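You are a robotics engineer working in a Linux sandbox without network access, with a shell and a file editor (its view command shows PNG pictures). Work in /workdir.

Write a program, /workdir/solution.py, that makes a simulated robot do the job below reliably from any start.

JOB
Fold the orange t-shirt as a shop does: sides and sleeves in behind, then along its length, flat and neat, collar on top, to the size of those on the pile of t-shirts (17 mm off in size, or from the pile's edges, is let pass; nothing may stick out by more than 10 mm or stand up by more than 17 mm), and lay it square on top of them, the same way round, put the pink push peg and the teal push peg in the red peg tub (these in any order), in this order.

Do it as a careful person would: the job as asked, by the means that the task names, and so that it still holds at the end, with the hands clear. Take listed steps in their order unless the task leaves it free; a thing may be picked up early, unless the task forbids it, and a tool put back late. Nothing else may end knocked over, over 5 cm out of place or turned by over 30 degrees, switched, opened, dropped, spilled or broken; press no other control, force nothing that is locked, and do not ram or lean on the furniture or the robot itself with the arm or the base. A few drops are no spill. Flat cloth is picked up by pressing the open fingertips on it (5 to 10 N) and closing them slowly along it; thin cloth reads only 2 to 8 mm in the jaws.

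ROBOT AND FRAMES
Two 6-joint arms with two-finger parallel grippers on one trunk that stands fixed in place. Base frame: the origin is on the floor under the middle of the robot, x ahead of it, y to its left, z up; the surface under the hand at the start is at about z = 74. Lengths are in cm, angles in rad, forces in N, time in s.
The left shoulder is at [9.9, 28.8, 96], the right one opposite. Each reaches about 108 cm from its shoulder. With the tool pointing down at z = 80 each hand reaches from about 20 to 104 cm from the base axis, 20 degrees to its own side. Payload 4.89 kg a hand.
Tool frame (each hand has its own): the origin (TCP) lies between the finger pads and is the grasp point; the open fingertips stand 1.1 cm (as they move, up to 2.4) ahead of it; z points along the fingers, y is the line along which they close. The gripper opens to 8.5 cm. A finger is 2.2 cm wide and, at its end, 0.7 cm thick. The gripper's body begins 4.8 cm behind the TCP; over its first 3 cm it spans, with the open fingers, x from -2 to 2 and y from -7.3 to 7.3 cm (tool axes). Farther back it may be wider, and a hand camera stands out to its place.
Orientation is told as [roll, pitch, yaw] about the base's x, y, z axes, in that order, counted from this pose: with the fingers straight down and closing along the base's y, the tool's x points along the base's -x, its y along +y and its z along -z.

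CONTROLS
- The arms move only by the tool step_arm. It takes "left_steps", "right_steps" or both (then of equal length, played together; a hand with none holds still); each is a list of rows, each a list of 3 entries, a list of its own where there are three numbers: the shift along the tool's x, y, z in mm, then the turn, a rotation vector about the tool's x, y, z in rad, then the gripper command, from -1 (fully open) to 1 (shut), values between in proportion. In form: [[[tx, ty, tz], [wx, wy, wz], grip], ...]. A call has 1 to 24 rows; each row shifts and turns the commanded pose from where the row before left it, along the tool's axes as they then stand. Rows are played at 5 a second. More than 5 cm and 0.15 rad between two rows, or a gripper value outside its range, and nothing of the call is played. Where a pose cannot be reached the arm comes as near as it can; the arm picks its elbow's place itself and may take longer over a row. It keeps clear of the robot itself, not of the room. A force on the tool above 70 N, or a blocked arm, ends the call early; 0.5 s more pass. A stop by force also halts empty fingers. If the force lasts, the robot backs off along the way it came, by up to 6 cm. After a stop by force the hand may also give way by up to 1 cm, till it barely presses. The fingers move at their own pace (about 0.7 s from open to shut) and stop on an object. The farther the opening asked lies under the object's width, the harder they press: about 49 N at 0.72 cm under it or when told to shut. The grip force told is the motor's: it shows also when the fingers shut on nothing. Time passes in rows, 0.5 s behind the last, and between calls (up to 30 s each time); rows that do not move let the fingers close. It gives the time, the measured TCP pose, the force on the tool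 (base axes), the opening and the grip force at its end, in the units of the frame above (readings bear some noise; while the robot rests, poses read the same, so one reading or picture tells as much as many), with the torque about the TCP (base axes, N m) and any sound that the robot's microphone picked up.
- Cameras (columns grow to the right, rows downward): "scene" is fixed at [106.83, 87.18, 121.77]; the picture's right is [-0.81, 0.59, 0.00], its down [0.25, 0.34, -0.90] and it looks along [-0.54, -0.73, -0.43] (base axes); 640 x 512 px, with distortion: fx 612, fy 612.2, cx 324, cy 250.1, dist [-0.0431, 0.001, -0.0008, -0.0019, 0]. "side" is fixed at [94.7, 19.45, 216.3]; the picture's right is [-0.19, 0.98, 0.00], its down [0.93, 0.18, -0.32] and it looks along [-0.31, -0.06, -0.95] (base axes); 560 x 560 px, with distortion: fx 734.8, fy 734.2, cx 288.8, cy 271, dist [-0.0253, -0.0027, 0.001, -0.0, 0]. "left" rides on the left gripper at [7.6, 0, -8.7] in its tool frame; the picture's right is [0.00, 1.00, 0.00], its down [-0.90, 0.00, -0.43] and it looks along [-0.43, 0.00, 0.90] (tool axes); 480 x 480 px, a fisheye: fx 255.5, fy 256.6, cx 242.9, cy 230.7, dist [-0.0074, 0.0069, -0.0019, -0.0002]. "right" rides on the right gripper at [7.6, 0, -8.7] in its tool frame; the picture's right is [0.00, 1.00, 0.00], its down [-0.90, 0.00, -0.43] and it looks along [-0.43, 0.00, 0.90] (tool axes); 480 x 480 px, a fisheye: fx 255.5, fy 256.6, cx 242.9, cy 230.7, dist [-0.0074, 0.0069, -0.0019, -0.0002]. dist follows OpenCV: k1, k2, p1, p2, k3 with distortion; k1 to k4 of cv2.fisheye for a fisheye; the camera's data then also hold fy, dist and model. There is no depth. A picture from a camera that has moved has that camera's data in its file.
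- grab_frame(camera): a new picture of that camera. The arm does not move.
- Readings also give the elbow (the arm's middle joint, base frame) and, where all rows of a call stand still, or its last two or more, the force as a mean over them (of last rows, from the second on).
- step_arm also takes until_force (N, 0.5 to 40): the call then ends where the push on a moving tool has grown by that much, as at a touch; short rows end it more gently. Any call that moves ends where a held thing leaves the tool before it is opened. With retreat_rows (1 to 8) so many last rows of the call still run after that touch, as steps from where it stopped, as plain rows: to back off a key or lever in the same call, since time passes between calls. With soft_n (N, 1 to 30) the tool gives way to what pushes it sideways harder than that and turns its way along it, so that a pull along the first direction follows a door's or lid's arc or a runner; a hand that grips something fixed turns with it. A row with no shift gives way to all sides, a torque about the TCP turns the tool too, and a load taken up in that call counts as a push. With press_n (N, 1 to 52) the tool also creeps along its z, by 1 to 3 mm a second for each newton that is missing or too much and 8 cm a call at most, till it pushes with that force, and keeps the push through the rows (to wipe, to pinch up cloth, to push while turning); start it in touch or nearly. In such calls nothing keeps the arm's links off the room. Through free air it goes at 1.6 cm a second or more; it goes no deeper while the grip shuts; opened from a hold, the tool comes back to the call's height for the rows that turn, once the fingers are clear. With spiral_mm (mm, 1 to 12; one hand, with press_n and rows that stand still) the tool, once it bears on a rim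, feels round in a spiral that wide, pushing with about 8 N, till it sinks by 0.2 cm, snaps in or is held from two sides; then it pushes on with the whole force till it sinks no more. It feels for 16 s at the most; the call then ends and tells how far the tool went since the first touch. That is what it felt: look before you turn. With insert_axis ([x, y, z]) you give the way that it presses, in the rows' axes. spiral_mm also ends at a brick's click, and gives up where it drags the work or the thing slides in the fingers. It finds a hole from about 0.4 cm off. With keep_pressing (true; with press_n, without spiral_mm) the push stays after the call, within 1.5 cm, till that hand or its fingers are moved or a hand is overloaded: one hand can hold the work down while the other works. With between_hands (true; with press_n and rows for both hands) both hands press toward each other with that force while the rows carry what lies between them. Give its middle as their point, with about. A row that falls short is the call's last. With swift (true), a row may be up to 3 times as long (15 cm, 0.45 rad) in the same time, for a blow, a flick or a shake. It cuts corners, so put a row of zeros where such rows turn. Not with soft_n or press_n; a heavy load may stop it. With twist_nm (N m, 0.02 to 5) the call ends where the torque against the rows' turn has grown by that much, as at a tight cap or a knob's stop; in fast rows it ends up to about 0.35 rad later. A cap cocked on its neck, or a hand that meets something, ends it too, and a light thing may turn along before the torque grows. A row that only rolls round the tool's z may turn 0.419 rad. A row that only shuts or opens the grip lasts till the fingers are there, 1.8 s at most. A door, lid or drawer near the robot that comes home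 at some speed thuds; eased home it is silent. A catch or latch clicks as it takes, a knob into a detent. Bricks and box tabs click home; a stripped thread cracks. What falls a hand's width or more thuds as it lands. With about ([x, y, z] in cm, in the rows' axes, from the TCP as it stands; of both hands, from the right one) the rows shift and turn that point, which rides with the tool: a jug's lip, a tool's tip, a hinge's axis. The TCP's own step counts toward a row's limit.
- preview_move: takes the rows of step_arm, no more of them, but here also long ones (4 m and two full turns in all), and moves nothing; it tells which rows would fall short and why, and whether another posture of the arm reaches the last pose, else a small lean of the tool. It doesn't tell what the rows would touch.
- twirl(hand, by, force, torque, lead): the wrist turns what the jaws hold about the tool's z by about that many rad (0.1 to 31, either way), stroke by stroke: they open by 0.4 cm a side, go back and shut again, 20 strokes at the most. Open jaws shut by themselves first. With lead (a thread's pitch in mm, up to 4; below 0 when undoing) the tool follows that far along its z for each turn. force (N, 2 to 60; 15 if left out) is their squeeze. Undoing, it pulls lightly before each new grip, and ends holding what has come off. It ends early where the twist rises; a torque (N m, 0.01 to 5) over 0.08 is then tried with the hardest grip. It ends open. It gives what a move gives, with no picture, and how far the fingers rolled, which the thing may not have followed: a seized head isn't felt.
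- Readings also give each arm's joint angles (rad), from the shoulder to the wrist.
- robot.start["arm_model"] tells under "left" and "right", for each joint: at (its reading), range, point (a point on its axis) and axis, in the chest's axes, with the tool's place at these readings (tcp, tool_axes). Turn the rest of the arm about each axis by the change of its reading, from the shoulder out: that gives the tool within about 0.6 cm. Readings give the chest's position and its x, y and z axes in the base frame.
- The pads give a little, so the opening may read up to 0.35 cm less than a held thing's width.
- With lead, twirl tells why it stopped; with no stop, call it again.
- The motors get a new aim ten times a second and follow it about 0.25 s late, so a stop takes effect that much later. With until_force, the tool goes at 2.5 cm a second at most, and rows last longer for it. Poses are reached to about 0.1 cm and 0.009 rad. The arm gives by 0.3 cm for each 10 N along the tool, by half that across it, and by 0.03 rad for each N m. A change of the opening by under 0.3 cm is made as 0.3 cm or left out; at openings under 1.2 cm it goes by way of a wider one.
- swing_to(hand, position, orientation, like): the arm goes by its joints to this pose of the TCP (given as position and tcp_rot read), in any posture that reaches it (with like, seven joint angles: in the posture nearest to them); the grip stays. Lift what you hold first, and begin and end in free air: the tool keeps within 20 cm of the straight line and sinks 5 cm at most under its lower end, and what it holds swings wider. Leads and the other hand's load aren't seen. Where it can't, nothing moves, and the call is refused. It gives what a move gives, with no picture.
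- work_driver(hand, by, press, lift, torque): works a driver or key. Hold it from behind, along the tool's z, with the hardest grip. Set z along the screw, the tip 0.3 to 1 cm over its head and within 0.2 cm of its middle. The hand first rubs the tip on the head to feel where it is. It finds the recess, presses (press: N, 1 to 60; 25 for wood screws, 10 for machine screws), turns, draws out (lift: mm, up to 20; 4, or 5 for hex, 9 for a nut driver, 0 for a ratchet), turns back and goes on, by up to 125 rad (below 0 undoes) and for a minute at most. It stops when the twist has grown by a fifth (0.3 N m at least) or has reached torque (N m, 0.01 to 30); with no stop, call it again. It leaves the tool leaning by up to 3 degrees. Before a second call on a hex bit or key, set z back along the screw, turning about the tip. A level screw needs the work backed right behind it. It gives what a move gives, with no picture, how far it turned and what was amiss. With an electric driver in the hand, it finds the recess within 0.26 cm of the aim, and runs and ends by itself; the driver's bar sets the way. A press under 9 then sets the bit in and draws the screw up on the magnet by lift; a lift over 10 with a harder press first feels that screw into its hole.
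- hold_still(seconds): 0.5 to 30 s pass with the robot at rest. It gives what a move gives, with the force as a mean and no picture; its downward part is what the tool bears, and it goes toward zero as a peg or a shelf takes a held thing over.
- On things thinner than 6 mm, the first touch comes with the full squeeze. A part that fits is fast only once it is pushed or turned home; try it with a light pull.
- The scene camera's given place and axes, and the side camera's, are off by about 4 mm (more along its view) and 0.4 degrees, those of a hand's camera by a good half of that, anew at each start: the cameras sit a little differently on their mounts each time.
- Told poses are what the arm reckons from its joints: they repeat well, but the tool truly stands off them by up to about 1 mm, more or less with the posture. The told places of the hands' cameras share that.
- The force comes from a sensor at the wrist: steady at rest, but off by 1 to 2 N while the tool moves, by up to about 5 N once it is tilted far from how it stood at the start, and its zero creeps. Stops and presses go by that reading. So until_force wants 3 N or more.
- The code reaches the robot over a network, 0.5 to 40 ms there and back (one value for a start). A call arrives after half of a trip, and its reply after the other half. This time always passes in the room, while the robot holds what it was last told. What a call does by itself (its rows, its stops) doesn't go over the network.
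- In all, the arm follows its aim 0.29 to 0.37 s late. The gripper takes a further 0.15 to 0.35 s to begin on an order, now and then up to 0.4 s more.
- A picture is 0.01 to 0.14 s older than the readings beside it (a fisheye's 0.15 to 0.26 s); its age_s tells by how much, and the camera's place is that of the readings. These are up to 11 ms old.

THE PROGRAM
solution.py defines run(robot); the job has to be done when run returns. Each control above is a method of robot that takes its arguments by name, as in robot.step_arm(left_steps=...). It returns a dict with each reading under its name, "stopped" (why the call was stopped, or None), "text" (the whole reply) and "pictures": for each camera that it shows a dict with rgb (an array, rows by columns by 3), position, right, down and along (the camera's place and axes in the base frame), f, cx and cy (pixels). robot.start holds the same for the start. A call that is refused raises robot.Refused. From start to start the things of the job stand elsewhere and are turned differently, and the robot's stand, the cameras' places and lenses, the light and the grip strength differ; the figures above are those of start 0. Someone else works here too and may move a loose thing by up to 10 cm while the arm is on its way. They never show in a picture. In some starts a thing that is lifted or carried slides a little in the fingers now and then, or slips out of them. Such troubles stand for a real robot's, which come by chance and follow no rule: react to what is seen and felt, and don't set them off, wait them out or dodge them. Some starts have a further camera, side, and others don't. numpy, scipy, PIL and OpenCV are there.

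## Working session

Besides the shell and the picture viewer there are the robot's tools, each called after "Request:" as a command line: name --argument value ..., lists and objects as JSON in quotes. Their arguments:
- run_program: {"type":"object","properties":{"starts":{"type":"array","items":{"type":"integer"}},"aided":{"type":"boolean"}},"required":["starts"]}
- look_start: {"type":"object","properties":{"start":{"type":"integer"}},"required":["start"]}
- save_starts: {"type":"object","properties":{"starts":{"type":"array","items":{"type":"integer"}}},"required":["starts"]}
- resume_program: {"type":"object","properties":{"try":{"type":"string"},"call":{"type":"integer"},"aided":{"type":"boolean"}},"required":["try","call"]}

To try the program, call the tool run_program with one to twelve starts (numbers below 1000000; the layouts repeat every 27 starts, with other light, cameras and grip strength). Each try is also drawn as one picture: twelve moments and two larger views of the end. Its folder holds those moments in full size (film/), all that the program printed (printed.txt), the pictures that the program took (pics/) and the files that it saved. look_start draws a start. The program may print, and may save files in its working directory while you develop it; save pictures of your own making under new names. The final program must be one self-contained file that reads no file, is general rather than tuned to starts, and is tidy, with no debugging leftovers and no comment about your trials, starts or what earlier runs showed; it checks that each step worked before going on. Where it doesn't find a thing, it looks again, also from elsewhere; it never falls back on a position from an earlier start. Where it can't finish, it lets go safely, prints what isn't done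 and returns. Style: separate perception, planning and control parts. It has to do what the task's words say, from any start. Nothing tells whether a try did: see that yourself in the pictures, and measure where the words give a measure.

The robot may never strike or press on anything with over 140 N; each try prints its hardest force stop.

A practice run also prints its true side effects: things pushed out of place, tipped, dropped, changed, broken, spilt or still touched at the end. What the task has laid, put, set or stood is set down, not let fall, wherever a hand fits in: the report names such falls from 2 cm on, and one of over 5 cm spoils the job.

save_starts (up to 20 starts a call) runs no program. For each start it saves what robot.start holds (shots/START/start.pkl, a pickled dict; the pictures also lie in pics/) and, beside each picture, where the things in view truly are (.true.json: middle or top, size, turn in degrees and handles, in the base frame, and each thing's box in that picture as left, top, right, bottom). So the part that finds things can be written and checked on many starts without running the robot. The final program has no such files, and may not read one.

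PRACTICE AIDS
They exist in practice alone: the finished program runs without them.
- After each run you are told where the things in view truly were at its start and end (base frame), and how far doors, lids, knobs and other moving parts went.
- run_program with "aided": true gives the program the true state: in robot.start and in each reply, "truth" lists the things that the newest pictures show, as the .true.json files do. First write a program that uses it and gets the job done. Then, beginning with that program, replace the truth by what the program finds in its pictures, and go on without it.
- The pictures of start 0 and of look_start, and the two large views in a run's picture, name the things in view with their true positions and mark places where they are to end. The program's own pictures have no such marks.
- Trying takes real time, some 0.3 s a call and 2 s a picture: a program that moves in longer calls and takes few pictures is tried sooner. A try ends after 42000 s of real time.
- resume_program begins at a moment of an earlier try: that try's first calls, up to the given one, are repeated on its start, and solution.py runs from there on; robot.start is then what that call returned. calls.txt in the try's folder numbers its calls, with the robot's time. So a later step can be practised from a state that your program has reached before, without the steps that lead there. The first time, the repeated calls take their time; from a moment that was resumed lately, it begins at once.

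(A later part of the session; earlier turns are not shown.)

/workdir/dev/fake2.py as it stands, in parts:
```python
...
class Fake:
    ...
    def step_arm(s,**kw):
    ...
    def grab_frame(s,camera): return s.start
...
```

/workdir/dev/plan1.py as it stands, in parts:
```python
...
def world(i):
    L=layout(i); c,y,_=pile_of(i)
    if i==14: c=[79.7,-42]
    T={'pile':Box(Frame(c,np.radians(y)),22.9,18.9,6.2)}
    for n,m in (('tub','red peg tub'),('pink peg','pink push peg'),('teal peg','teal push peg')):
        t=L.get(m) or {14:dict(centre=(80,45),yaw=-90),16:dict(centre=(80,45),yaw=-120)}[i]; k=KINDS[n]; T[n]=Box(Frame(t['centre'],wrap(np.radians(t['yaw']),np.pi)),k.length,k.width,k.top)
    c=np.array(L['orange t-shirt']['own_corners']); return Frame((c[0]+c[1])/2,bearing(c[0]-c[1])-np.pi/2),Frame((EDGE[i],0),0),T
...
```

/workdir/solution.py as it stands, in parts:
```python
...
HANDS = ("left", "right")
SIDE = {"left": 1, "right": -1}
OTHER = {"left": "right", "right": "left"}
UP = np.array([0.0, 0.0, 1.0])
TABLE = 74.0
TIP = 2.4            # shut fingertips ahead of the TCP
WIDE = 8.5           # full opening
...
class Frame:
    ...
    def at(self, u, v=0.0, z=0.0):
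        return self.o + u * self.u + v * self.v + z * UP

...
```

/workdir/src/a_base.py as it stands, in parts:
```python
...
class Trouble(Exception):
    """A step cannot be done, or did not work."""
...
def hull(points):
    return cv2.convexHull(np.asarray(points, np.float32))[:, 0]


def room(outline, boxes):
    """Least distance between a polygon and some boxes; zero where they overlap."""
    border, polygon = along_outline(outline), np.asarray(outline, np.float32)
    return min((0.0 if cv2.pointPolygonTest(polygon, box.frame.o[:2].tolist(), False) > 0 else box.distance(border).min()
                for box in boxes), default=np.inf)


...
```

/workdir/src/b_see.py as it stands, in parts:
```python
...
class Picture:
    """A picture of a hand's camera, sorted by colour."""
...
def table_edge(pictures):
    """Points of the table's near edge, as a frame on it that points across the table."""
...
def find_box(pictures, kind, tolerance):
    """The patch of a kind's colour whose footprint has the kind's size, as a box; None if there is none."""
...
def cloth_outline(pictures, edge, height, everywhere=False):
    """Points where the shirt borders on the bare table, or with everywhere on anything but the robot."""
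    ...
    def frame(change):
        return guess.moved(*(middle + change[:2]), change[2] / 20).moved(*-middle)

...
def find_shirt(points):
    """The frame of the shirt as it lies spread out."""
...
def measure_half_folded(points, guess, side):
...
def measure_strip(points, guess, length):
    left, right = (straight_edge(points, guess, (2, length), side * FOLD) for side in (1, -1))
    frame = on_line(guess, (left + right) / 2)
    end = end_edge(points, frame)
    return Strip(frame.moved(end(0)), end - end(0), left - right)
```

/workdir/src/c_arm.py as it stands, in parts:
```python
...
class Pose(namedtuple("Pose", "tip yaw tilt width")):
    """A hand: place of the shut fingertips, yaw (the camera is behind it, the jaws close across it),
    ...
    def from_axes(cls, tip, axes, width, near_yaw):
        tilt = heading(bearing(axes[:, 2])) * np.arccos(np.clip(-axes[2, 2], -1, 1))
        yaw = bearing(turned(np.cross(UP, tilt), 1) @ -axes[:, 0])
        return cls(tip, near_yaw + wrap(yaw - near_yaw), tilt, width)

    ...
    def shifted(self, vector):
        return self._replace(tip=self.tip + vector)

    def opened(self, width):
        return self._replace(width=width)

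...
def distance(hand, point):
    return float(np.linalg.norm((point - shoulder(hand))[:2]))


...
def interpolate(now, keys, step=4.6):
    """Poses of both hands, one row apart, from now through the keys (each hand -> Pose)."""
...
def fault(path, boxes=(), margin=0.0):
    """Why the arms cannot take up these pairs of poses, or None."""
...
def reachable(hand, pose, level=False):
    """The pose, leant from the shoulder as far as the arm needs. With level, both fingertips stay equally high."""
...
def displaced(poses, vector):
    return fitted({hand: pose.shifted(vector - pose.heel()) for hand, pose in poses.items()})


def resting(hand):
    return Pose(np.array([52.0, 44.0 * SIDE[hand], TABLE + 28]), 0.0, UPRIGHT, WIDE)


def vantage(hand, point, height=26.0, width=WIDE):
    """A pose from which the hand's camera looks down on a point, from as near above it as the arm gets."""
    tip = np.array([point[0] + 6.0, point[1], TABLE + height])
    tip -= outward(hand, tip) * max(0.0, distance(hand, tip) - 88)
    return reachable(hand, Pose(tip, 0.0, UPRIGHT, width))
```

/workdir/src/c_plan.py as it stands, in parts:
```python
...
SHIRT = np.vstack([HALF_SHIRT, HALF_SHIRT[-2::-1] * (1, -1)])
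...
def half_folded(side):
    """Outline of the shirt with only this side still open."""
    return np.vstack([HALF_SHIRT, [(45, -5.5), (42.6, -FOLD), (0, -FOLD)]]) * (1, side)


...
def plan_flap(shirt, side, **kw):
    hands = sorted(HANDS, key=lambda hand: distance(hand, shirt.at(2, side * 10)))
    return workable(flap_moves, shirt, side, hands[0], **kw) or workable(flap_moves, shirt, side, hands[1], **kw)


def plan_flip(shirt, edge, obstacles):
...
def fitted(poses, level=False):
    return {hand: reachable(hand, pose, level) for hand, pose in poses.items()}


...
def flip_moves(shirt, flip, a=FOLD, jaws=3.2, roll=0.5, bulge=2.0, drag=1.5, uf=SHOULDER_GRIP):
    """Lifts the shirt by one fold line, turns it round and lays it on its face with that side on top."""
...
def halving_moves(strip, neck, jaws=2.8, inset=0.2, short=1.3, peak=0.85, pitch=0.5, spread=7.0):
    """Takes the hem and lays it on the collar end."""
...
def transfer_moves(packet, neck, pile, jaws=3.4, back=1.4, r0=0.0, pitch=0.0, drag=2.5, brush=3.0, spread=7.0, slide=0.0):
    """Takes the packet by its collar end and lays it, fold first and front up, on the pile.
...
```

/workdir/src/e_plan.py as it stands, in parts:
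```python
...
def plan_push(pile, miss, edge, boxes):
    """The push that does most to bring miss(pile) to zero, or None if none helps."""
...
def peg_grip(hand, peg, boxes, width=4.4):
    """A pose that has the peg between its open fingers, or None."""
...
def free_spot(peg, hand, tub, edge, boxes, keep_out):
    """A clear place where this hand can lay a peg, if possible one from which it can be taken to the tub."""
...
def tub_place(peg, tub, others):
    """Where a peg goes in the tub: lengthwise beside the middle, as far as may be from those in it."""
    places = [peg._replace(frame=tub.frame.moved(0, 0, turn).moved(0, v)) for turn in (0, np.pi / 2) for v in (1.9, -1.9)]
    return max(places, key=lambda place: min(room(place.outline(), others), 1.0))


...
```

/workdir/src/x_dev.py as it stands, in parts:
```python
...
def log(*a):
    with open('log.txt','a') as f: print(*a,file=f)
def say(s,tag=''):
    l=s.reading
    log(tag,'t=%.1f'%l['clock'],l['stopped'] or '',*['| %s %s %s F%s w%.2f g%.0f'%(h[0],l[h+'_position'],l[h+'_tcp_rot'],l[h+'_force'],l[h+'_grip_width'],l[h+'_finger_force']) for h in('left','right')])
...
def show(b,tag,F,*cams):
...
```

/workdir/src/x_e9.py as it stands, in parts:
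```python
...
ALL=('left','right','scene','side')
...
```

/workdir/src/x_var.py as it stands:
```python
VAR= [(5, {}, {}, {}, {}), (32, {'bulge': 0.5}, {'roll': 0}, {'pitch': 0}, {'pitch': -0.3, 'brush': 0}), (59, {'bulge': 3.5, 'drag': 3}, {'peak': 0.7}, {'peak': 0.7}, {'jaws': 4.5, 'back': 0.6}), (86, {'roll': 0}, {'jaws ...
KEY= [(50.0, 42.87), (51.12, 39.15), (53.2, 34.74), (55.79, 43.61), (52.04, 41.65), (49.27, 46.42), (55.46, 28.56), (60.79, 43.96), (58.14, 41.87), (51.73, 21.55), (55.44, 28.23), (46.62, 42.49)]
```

```bash
cd /workdir && mv src/c_plan.py src/d_arms.py src/x_e9.py src/x_e10.py src/x_var.py dev/old/ 2>/dev/null; cat > src/f_arms.py <<'EOF'


# ================================================================ control: the arms

def grip_command(width):
    return float(np.clip(1 - 2 * width / WIDE, -1, 1))


def row(before, after):
    """The step_arm row that leads from one pose to the next."""
    old, new = before.axes(), after.axes()
    shift = after.tip - before.tip - TIP * (new - old)[:, 2]
    return [(10 * old.T @ shift).tolist(), Rotation.from_matrix(old.T @ new).as_rotvec().tolist(), grip_command(after.width)]


class Arms:
    """Moves the hands through poses and reads them back."""

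    def __init__(self, robot):
        self.robot = robot
        self.reading = robot.start
        self.aim = {hand: resting(hand) for hand in HANDS}

    def pose(self, hand):
        axes = Rotation.from_euler("xyz", self.reading[hand + "_tcp_rot"]).as_matrix() @ np.diag([-1.0, 1, -1])
        return Pose.from_axes(self.reading[hand + "_position"] + TIP * axes[:, 2], axes, self.aim[hand].width, self.aim[hand].yaw)

    def poses(self):
        return {hand: self.pose(hand) for hand in HANDS}

    def opening(self, hand):
        return self.reading[hand + "_grip_width"]

    def empty_hands(self):
        return [hand for hand in HANDS if self.opening(hand) < 0.04]

    def pictures(self, hands=HANDS):
        self.robot.hold_still(seconds=0.5) if PAR['X'].get('wait') else None  #D
        return [Picture(grab(self, hand)) for hand in hands]  #D
        return [Picture(self.robot.grab_frame(camera=hand)["pictures"][hand]) for hand in hands]

    def call(self, rows, **options):
        try:
            self.reading = self.robot.step_arm(**{hand + "_steps": steps for hand, steps in rows.items()}, **options)
        except self.robot.Refused as refusal:
            raise Trouble(f"a move was refused ({refusal})") from None
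        say(self)  #D
        return self.reading["stopped"]

    def miss(self, poses):
        """How far the hands are from these poses; a turn counts with the way of a point 8 cm off."""
        return max(np.linalg.norm(pose.tip - poses[hand].tip) + 8 * np.linalg.norm(pose.axes() - poses[hand].axes(), 2)
                   for hand, pose in self.poses().items())

    def move(self, keys, step=4.6, **options):
        """Plays poses (hand -> Pose) one after another. Returns whether an until_force touch ended it."""
        hands = [hand for hand in HANDS if any(hand in key for key in keys)]
        path, stalls = interpolate(self.poses(), keys, step), 0
        problem = fault(path[2:], margin=-1.0)
        if problem:
            raise Trouble(problem)
        while len(path) > 1:
            part = path[:25]
            stopped = self.call({hand: [row(a[hand], b[hand]) for a, b in zip(part, part[1:])] for hand in hands}, **options)
            self.aim = part[-1]
            if stopped and "until_force" in options:
                return True
            done = len(part) - 1
            if stopped or self.miss(part[-1]) > 1.5:
                log('SHORT', '%.1f' % self.miss(part[-1]), len(part) - 1, self.reading['text'][:500])  #D
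                done, stalls = min(range(done), key=lambda index: self.miss(part[index])), stalls + 1
                self.aim = part[done]
                if stalls > 2 or "force" in (stopped or "") or self.miss(part[done]) > 6:
                    raise Trouble(f"the arms did not get through a move ({stopped or 'they fell short'})")
            path = interpolate(self.poses(), path[done + 1:], 1.5 * step)
        return False

    def travel(self, goal):
        """Takes empty hands to poses in free air: together if they can, else one after the other."""
        now = self.poses()
        up = {hand: reachable(hand, pose.shifted((TABLE + 13 - pose.tip[2]) * UP)) for hand, pose in now.items() if pose.tip[2] < TABLE + 10.5}
        single = [{hand: pose} for hand, pose in goal.items()]
        aside = [{hand: resting(hand)._replace(yaw=0.5 * (now[hand].yaw + goal.get(hand, now[hand]).yaw) * keep)} for keep in (1, 0) for hand in HANDS]
        for first, then in product([[], *([key] for key in aside), aside[2:], aside[:1:-1]], ([goal], single, single[::-1])):
            keys = [up] * bool(up) + first + then
            if not fault(interpolate(now, keys)[2:], margin=0.5):
                return self.move(keys)
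        raise Trouble("there is no free way for the arms")

    def pinch(self, hands, slide, force=7.0):
        """Presses the open fingertips on cloth and closes them slowly along it, while the hands move by slide."""
        start = self.aim[hands[0]].width
        self.call({hand: [[[0, 0, 0], [0, 0, 0], grip_command(start)]] * 4 for hand in hands}, press_n=force)
        widths = [*np.linspace(start, 1.4, 4), 0.0]
        rows = {}
        for hand in hands:
            shift = 10 * self.pose(hand).axes().T @ slide / start
            rows[hand] = [[(shift * (before - width) + (0.3, 0, 0)).tolist(), [0, 0, 0], grip_command(width)] for before, width in zip(widths, widths[1:])]
            rows[hand] += [[[-0.4, 0, 0], [0, 0, 0], 1.0]] * 3
            self.aim = {**self.aim, hand: self.aim[hand].opened(0.0)}
        self.call(rows, press_n=force)
EOF
cat > src/g_job.py <<'EOF'


# ================================================================ control: the job

# Pairs of places for the left and the right camera from which the table is searched.
LOOKOUTS = [((60, 32), (62, -38)), ((76, 14), (76, -20)), ((50, 52), (50, -56)), ((78, 46), (78, -52)), ((44, 16), (44, -16))]


class Job:
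    """The steps of the job, each checked before the next one."""

    def __init__(self, robot):
        self.arms = Arms(robot)
        self.edge = None
        self.things = {}
        self.cloth = []          # outlines of the table's parts that the shirt takes or will take
        self.home = None         # where the pile stood before it was pushed
        self.pile_kind = KINDS["pile"]

    def boxes(self, *left_out):
        return [box for name, box in self.things.items() if name not in left_out]

    # ------------------------------------------------------------ looking

    def look(self, points, height=26.0):
        """Pictures from above these points (hand -> place)."""
        poses = {hand: vantage(hand, point, height) for hand, point in points.items()}
        self.arms.travel(fitted(poses) if len(poses) == 2 else poses)
        return self.arms.pictures(points)

    def search(self, finder):
        """What a finder makes of pictures of the table, taken from more and more places until it succeeds."""
        pictures = []
        for points in LOOKOUTS:
            pictures += self.look(dict(zip(HANDS, points)), 32)
            try:
                return finder(pictures)
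            except Trouble as trouble:
                problem = trouble
                log('search', trouble)  #D
        raise problem

    def survey(self):
        """Finds the table's edge, all loose things and the shirt."""
        def finder(pictures):
            self.edge = table_edge(pictures)
            self.things = {name: find_box(pictures, name, kind) for name, kind in KINDS.items()}
            return find_shirt(cloth_outline(pictures, self.edge, 0.3))
        return self.search(finder)

    def locate(self, name):
        """Looks closely at a thing where it was last seen, and for it if it is no longer there."""
        kind = self.pile_kind if name == "pile" else KINDS[name]
        for _ in range(3):
            place = self.things[name].frame.o
            try:
                box = find_box(self.look({nearer_hand(place): place}, 22 + 1.5 * kind.top), name, kind)
            except Trouble:
                box = self.search(lambda pictures: find_box(pictures, name, kind))
            self.things[name] = box
            log('located', name, box.frame.o[:2].round(2), round(np.degrees(box.frame.yaw), 1), truth_of(name))  #D
            if np.linalg.norm(box.frame.o - place) < 5:
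                break
        return box

    def has_moved(self, name, hand):
        """Whether this hand's camera now shows a thing's colour elsewhere than the thing was found."""
        kind = self.pile_kind if name == "pile" else KINDS[name]
        moved = not shows(self.arms.pictures([hand])[0], kind, self.things[name])
        log('moved?', name, moved)  #D
        return moved

    def measure_shirt(self, guess, height, measure):
        """Measures the shirt's outline with both cameras; if that fails, also from other places."""
        ends = sorted((guess.at(12), guess.at(33)), key=lambda point: point[0])
        far = min(HANDS, key=lambda hand: self.arms.pose(OTHER[hand]).tip[0])
        for back, apart, above in ((6, 9, 26), (2, 15, 32)):
            points = {hand: end + (-back, SIDE[hand] * apart, 0) for hand, end in zip((OTHER[far], far), ends)}
            try:
                return measure(cloth_outline(self.look(points, above), self.edge, height))
            except Trouble as trouble:
                problem = trouble
                log('measure', trouble)  #D
        raise problem

    # ------------------------------------------------------------ the shirt

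    def take_cloth(self, fold):
        """Pinches the cloth with both hands; a hand that gets none tries again farther in."""
        arms = self.arms
        arms.move([fold.grip])
        hands = HANDS
        for attempt in range(3):
            arms.pinch(hands, fold.slide, 7.0 + 1.5 * attempt)
            hands = arms.empty_hands()
            if not hands:
                return
            again = {hand: fold.grip[hand].shifted(0.6 * (attempt + 1) * fold.inward) for hand in hands}
            arms.move([{hand: arms.pose(hand).shifted(2 * UP) for hand in hands},
                       {hand: pose.shifted(2 * UP) for hand, pose in again.items()}, again])
        raise Trouble("the cloth could not be pinched")

    def fold_over(self, fold, step, tag):
        """Plays a fold from above its grip. If the cloth escapes, lays it back and returns False."""
        arms = self.arms
        self.take_cloth(fold)
        show(self, tag + '1', 'left', 'right')  #D
        for lifted in (fold.lift[:2], fold.lift):
            arms.move(lifted[-2 if lifted is not fold.lift else 2:], 1.5 * step)
            if arms.empty_hands():
                arms.move([*lifted[::-1], {hand: pose.opened(0.0) for hand, pose in fold.grip.items()}], 1.5 * step)
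                self.let_go()
                return False
        show(self, tag + '2', *ALL)  #D
        arms.move(fold.lay, step)
        show(self, tag + '3', *ALL)  #D
        arms.move(fold.release, 3.0)
        return True

    def let_go(self):
        """Opens the jaws and lifts the hands off."""
        poses = self.arms.poses()
        self.arms.move([{hand: pose.opened(max(pose.width, 3.0)) for hand, pose in poses.items()}] * 4)
        self.arms.travel({})

    def turn_over(self):
        """Lays the shirt on its face with one side folded in; returns how it was laid."""
        shirt = self.survey()
        for _ in range(4):
            shirt = self.measure_shirt(shirt, 0.3, find_shirt)
            outline = shirt.world(SHIRT)
            flip = plan_flip(shirt, self.edge, self.things)
            planned(self, shirt, flip)  #D
            self.cloth = [hull(outline), hull(flip.target.world(half_folded(flip.side)))]
            self.clear(self.cloth[1], PEG_ROOM)
            fold = flip_moves(shirt, flip)
            self.arms.travel(displaced(fold.grip, 11 * UP))
            if not follows(cloth_outline(self.arms.pictures(), self.edge, 0.3), outline):
                shirt = self.survey()
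            elif self.fold_over(fold, 2.4, 'A'):
                self.cloth = self.cloth[1:]
                return flip
        raise Trouble("the shirt could not be turned over")

    def turn_in(self, flip):
        """Folds the second side in; returns the shirt's frame."""
        for _ in range(3):
            shirt = self.measure_shirt(flip.target, 0.4, lambda points: measure_half_folded(points, flip.target, flip.side))
            measured(self, 'A4', shirt)  #D
            fold = plan_flap(shirt, self.boxes())
            if not fold:
                raise Trouble("the shirt's open side cannot be reached")
            self.arms.travel(displaced(fold.grip, 11 * UP))
            if self.fold_over(fold, 2.0, 'B'):
                return shirt.frame
        raise Trouble("the second side could not be folded in")

    def halve(self, guess):
        """Lays the hem on the collar; returns the frame of the fold."""
        for _ in range(3):
            strip = self.measure_shirt(guess, 0.5, lambda points: measure_strip(points, guess, 36))
            measured(self, 'B4', strip)  #D
            fold = halving_moves(strip)
            self.arms.travel(displaced(fold.grip, 11 * UP))
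            if self.fold_over(fold, 2.2, 'C'):
                return strip.frame.moved(21)
        raise Trouble("the shirt could not be folded along its length")

    def measure_packet(self, guess):
        for hand, height in product(sorted(HANDS, key=lambda hand: distance(hand, guess.o)), (24, 32)):
            pictures = self.look({hand: guess.at(12)}, height)
            try:
                return measure_strip(cloth_outline(pictures, self.edge, 1.2), guess, 16), table_edge(pictures)
            except Trouble as trouble:
                problem = trouble
                log('measure', trouble)  #D
        raise problem

    def lay_on_pile(self, guess):
        """Takes the folded shirt at the table's edge and lays it on the pile."""
        arms = self.arms
        for attempt in range(3):
            pile = self.locate("pile")
            packet, edge = self.measure_packet(guess)
            measured(self, 'C4', packet, edge)  #D
            moves = transfer_moves(packet, edge, pile, 0.5 * attempt)
            arms.travel(displaced(moves.approach[0], 11 * UP))
            arms.move(moves.approach, 3.0)
            show(self, 'T0', *ALL)  #D
            arms.move(moves.close, 1.0)
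            show(self, 'T1', *ALL)  #D
            if arms.empty_hands():
                arms.move([*moves.close[2::-1], *moves.approach[::-1]], 1.5)
                continue
            arms.move(moves.lift, 3.2)
            self.aim_frame = pile.frame  #D
            show(self, 'T2', *ALL)  #D
            arms.move(moves.lay, 2.2)
            show(self, 'T3', *ALL)  #D
            arms.move(moves.release, 3.0)
            self.cloth, self.pile_kind = [], TOPPED_PILE
            return pile
        raise Trouble("the folded shirt could not be taken up")

    # ------------------------------------------------------------ the pile

    def slide_pile(self, miss, enough, fixed):
        """Pushes the pile until miss(pile) is small enough; returns whether it is."""
        for _ in range(6):
            pile = self.locate("pile")
            if miss(pile) <= enough:
                return True
            push = plan_push(pile, miss, self.edge, [self.things["tub"], *fixed])
            if not push:
                break
            self.clear(push.swept, 1.5)
            self.arms.travel(push.keys[0])
            if not self.has_moved("pile", push.hand):
                self.home = self.home or pile
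                self.arms.move(push.keys[1:2], 3.0)
                self.arms.move(push.keys[2:], 1.8)
                self.things["pile"] = push.after
        return False

    def fetch_pile(self, packet):
        if not self.slide_pile(out_of_reach, SPARE_REACH, [packet]):
            raise Trouble("the pile cannot be brought into reach")
        self.clear(self.things["pile"].outline(), 2.0)

    def return_pile(self):
        if self.home and not self.slide_pile(lambda pile: displacement(pile, self.home), 3.0, []):
            print("Not done: the pile is not back in its place.")
        self.home = None

    # ------------------------------------------------------------ the pegs

    def take_peg(self, name, hand):
        """Grips a peg across its middle; returns the grip."""
        arms = self.arms
        for _ in range(5):
            peg = self.locate(name)
            grip = peg_grip(hand, peg, self.boxes(name))
            if not grip:
                raise Trouble(f"the {name} cannot be reached")
            arms.travel({hand: reachable(hand, grip.shifted(11 * UP))})
            if self.has_moved(name, hand):
                continue
            arms.move([{hand: grip.shifted(3 * UP)}])
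            if arms.move([{hand: grip}], 1.0, until_force=8):
                continue
            arms.move([{hand: grip.opened(PEG_SQUEEZE)}] * 4)
            if arms.opening(hand) > PEG_SQUEEZE + 0.15:
                return grip
            arms.move([{hand: grip}] * 3)
        raise Trouble(f"the {name} could not be gripped")

    def carry_peg(self, name, hand, place, floor=0.0):
        """Takes a peg and sets it down in the place that place(peg) gives; returns whether it got there."""
        arms = self.arms
        grip, peg = self.take_peg(name, hand), self.things[name]
        goal = place(peg)
        down = holding_as(hand, grip, peg, goal)._replace(width=PEG_SQUEEZE).shifted(floor * UP)
        way = hull(np.vstack([peg.outline(), goal.outline()]))
        height = 2.5 + max((box.top for box in self.boxes(name) if room(way, [box]) < 4), default=0.0)
        for keys in ([arms.pose(hand).shifted(height * UP)], [down.shifted((height - floor) * UP)]):
            arms.move([{hand: reachable(hand, pose)} for pose in keys], 3.0)
            if arms.opening(hand) < PEG_SQUEEZE + 0.15:
                return False
        arms.move([{hand: down.shifted(-0.8 * UP)}], 1.0, until_force=4)
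        pose = arms.pose(hand)
        arms.move([{hand: pose.shifted(0.1 * UP).opened(3.0)}] * 3 + [{hand: reachable(hand, pose.shifted(12 * UP).opened(3.0))}], 3.0)
        self.things[name] = goal
        return True

    def shift_peg(self, name, keep_out):
        """Lays a peg in a free place, nearer to the tub if it can."""
        hand = nearer_hand(self.things[name].frame.o)
        spot = free_spot(self.things[name], hand, self.things["tub"], self.edge, self.boxes(name), keep_out)
        self.arms.travel({OTHER[hand]: resting(OTHER[hand])})
        self.carry_peg(name, hand, lambda peg: spot)

    def clear(self, area, margin):
        """Takes the pegs out of an area."""
        for name, _ in product(PEGS, range(3)):
            if room(area, [self.things[name]]) < margin:
                self.shift_peg(name, [area, *self.cloth])
                self.locate(name)

    def put_in_tub(self, name):
        for _ in range(6):
            tub = self.locate("tub")
            if shows(self.arms.pictures([nearer_hand(tub.frame.o)])[0], KINDS[name], tub):
                return
            hand = nearer_hand(tub.frame.o)
            if not peg_grip(hand, self.locate(name), self.boxes(name)):
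                self.shift_peg(name, [])
                continue
            self.arms.travel({OTHER[hand]: resting(OTHER[hand])})
            self.carry_peg(name, hand, lambda peg: tub_place(peg, tub, self.boxes(name, "tub")), 0.3)
        raise Trouble(f"the {name} is not in the tub")
EOF
```

```text
(no output)
```

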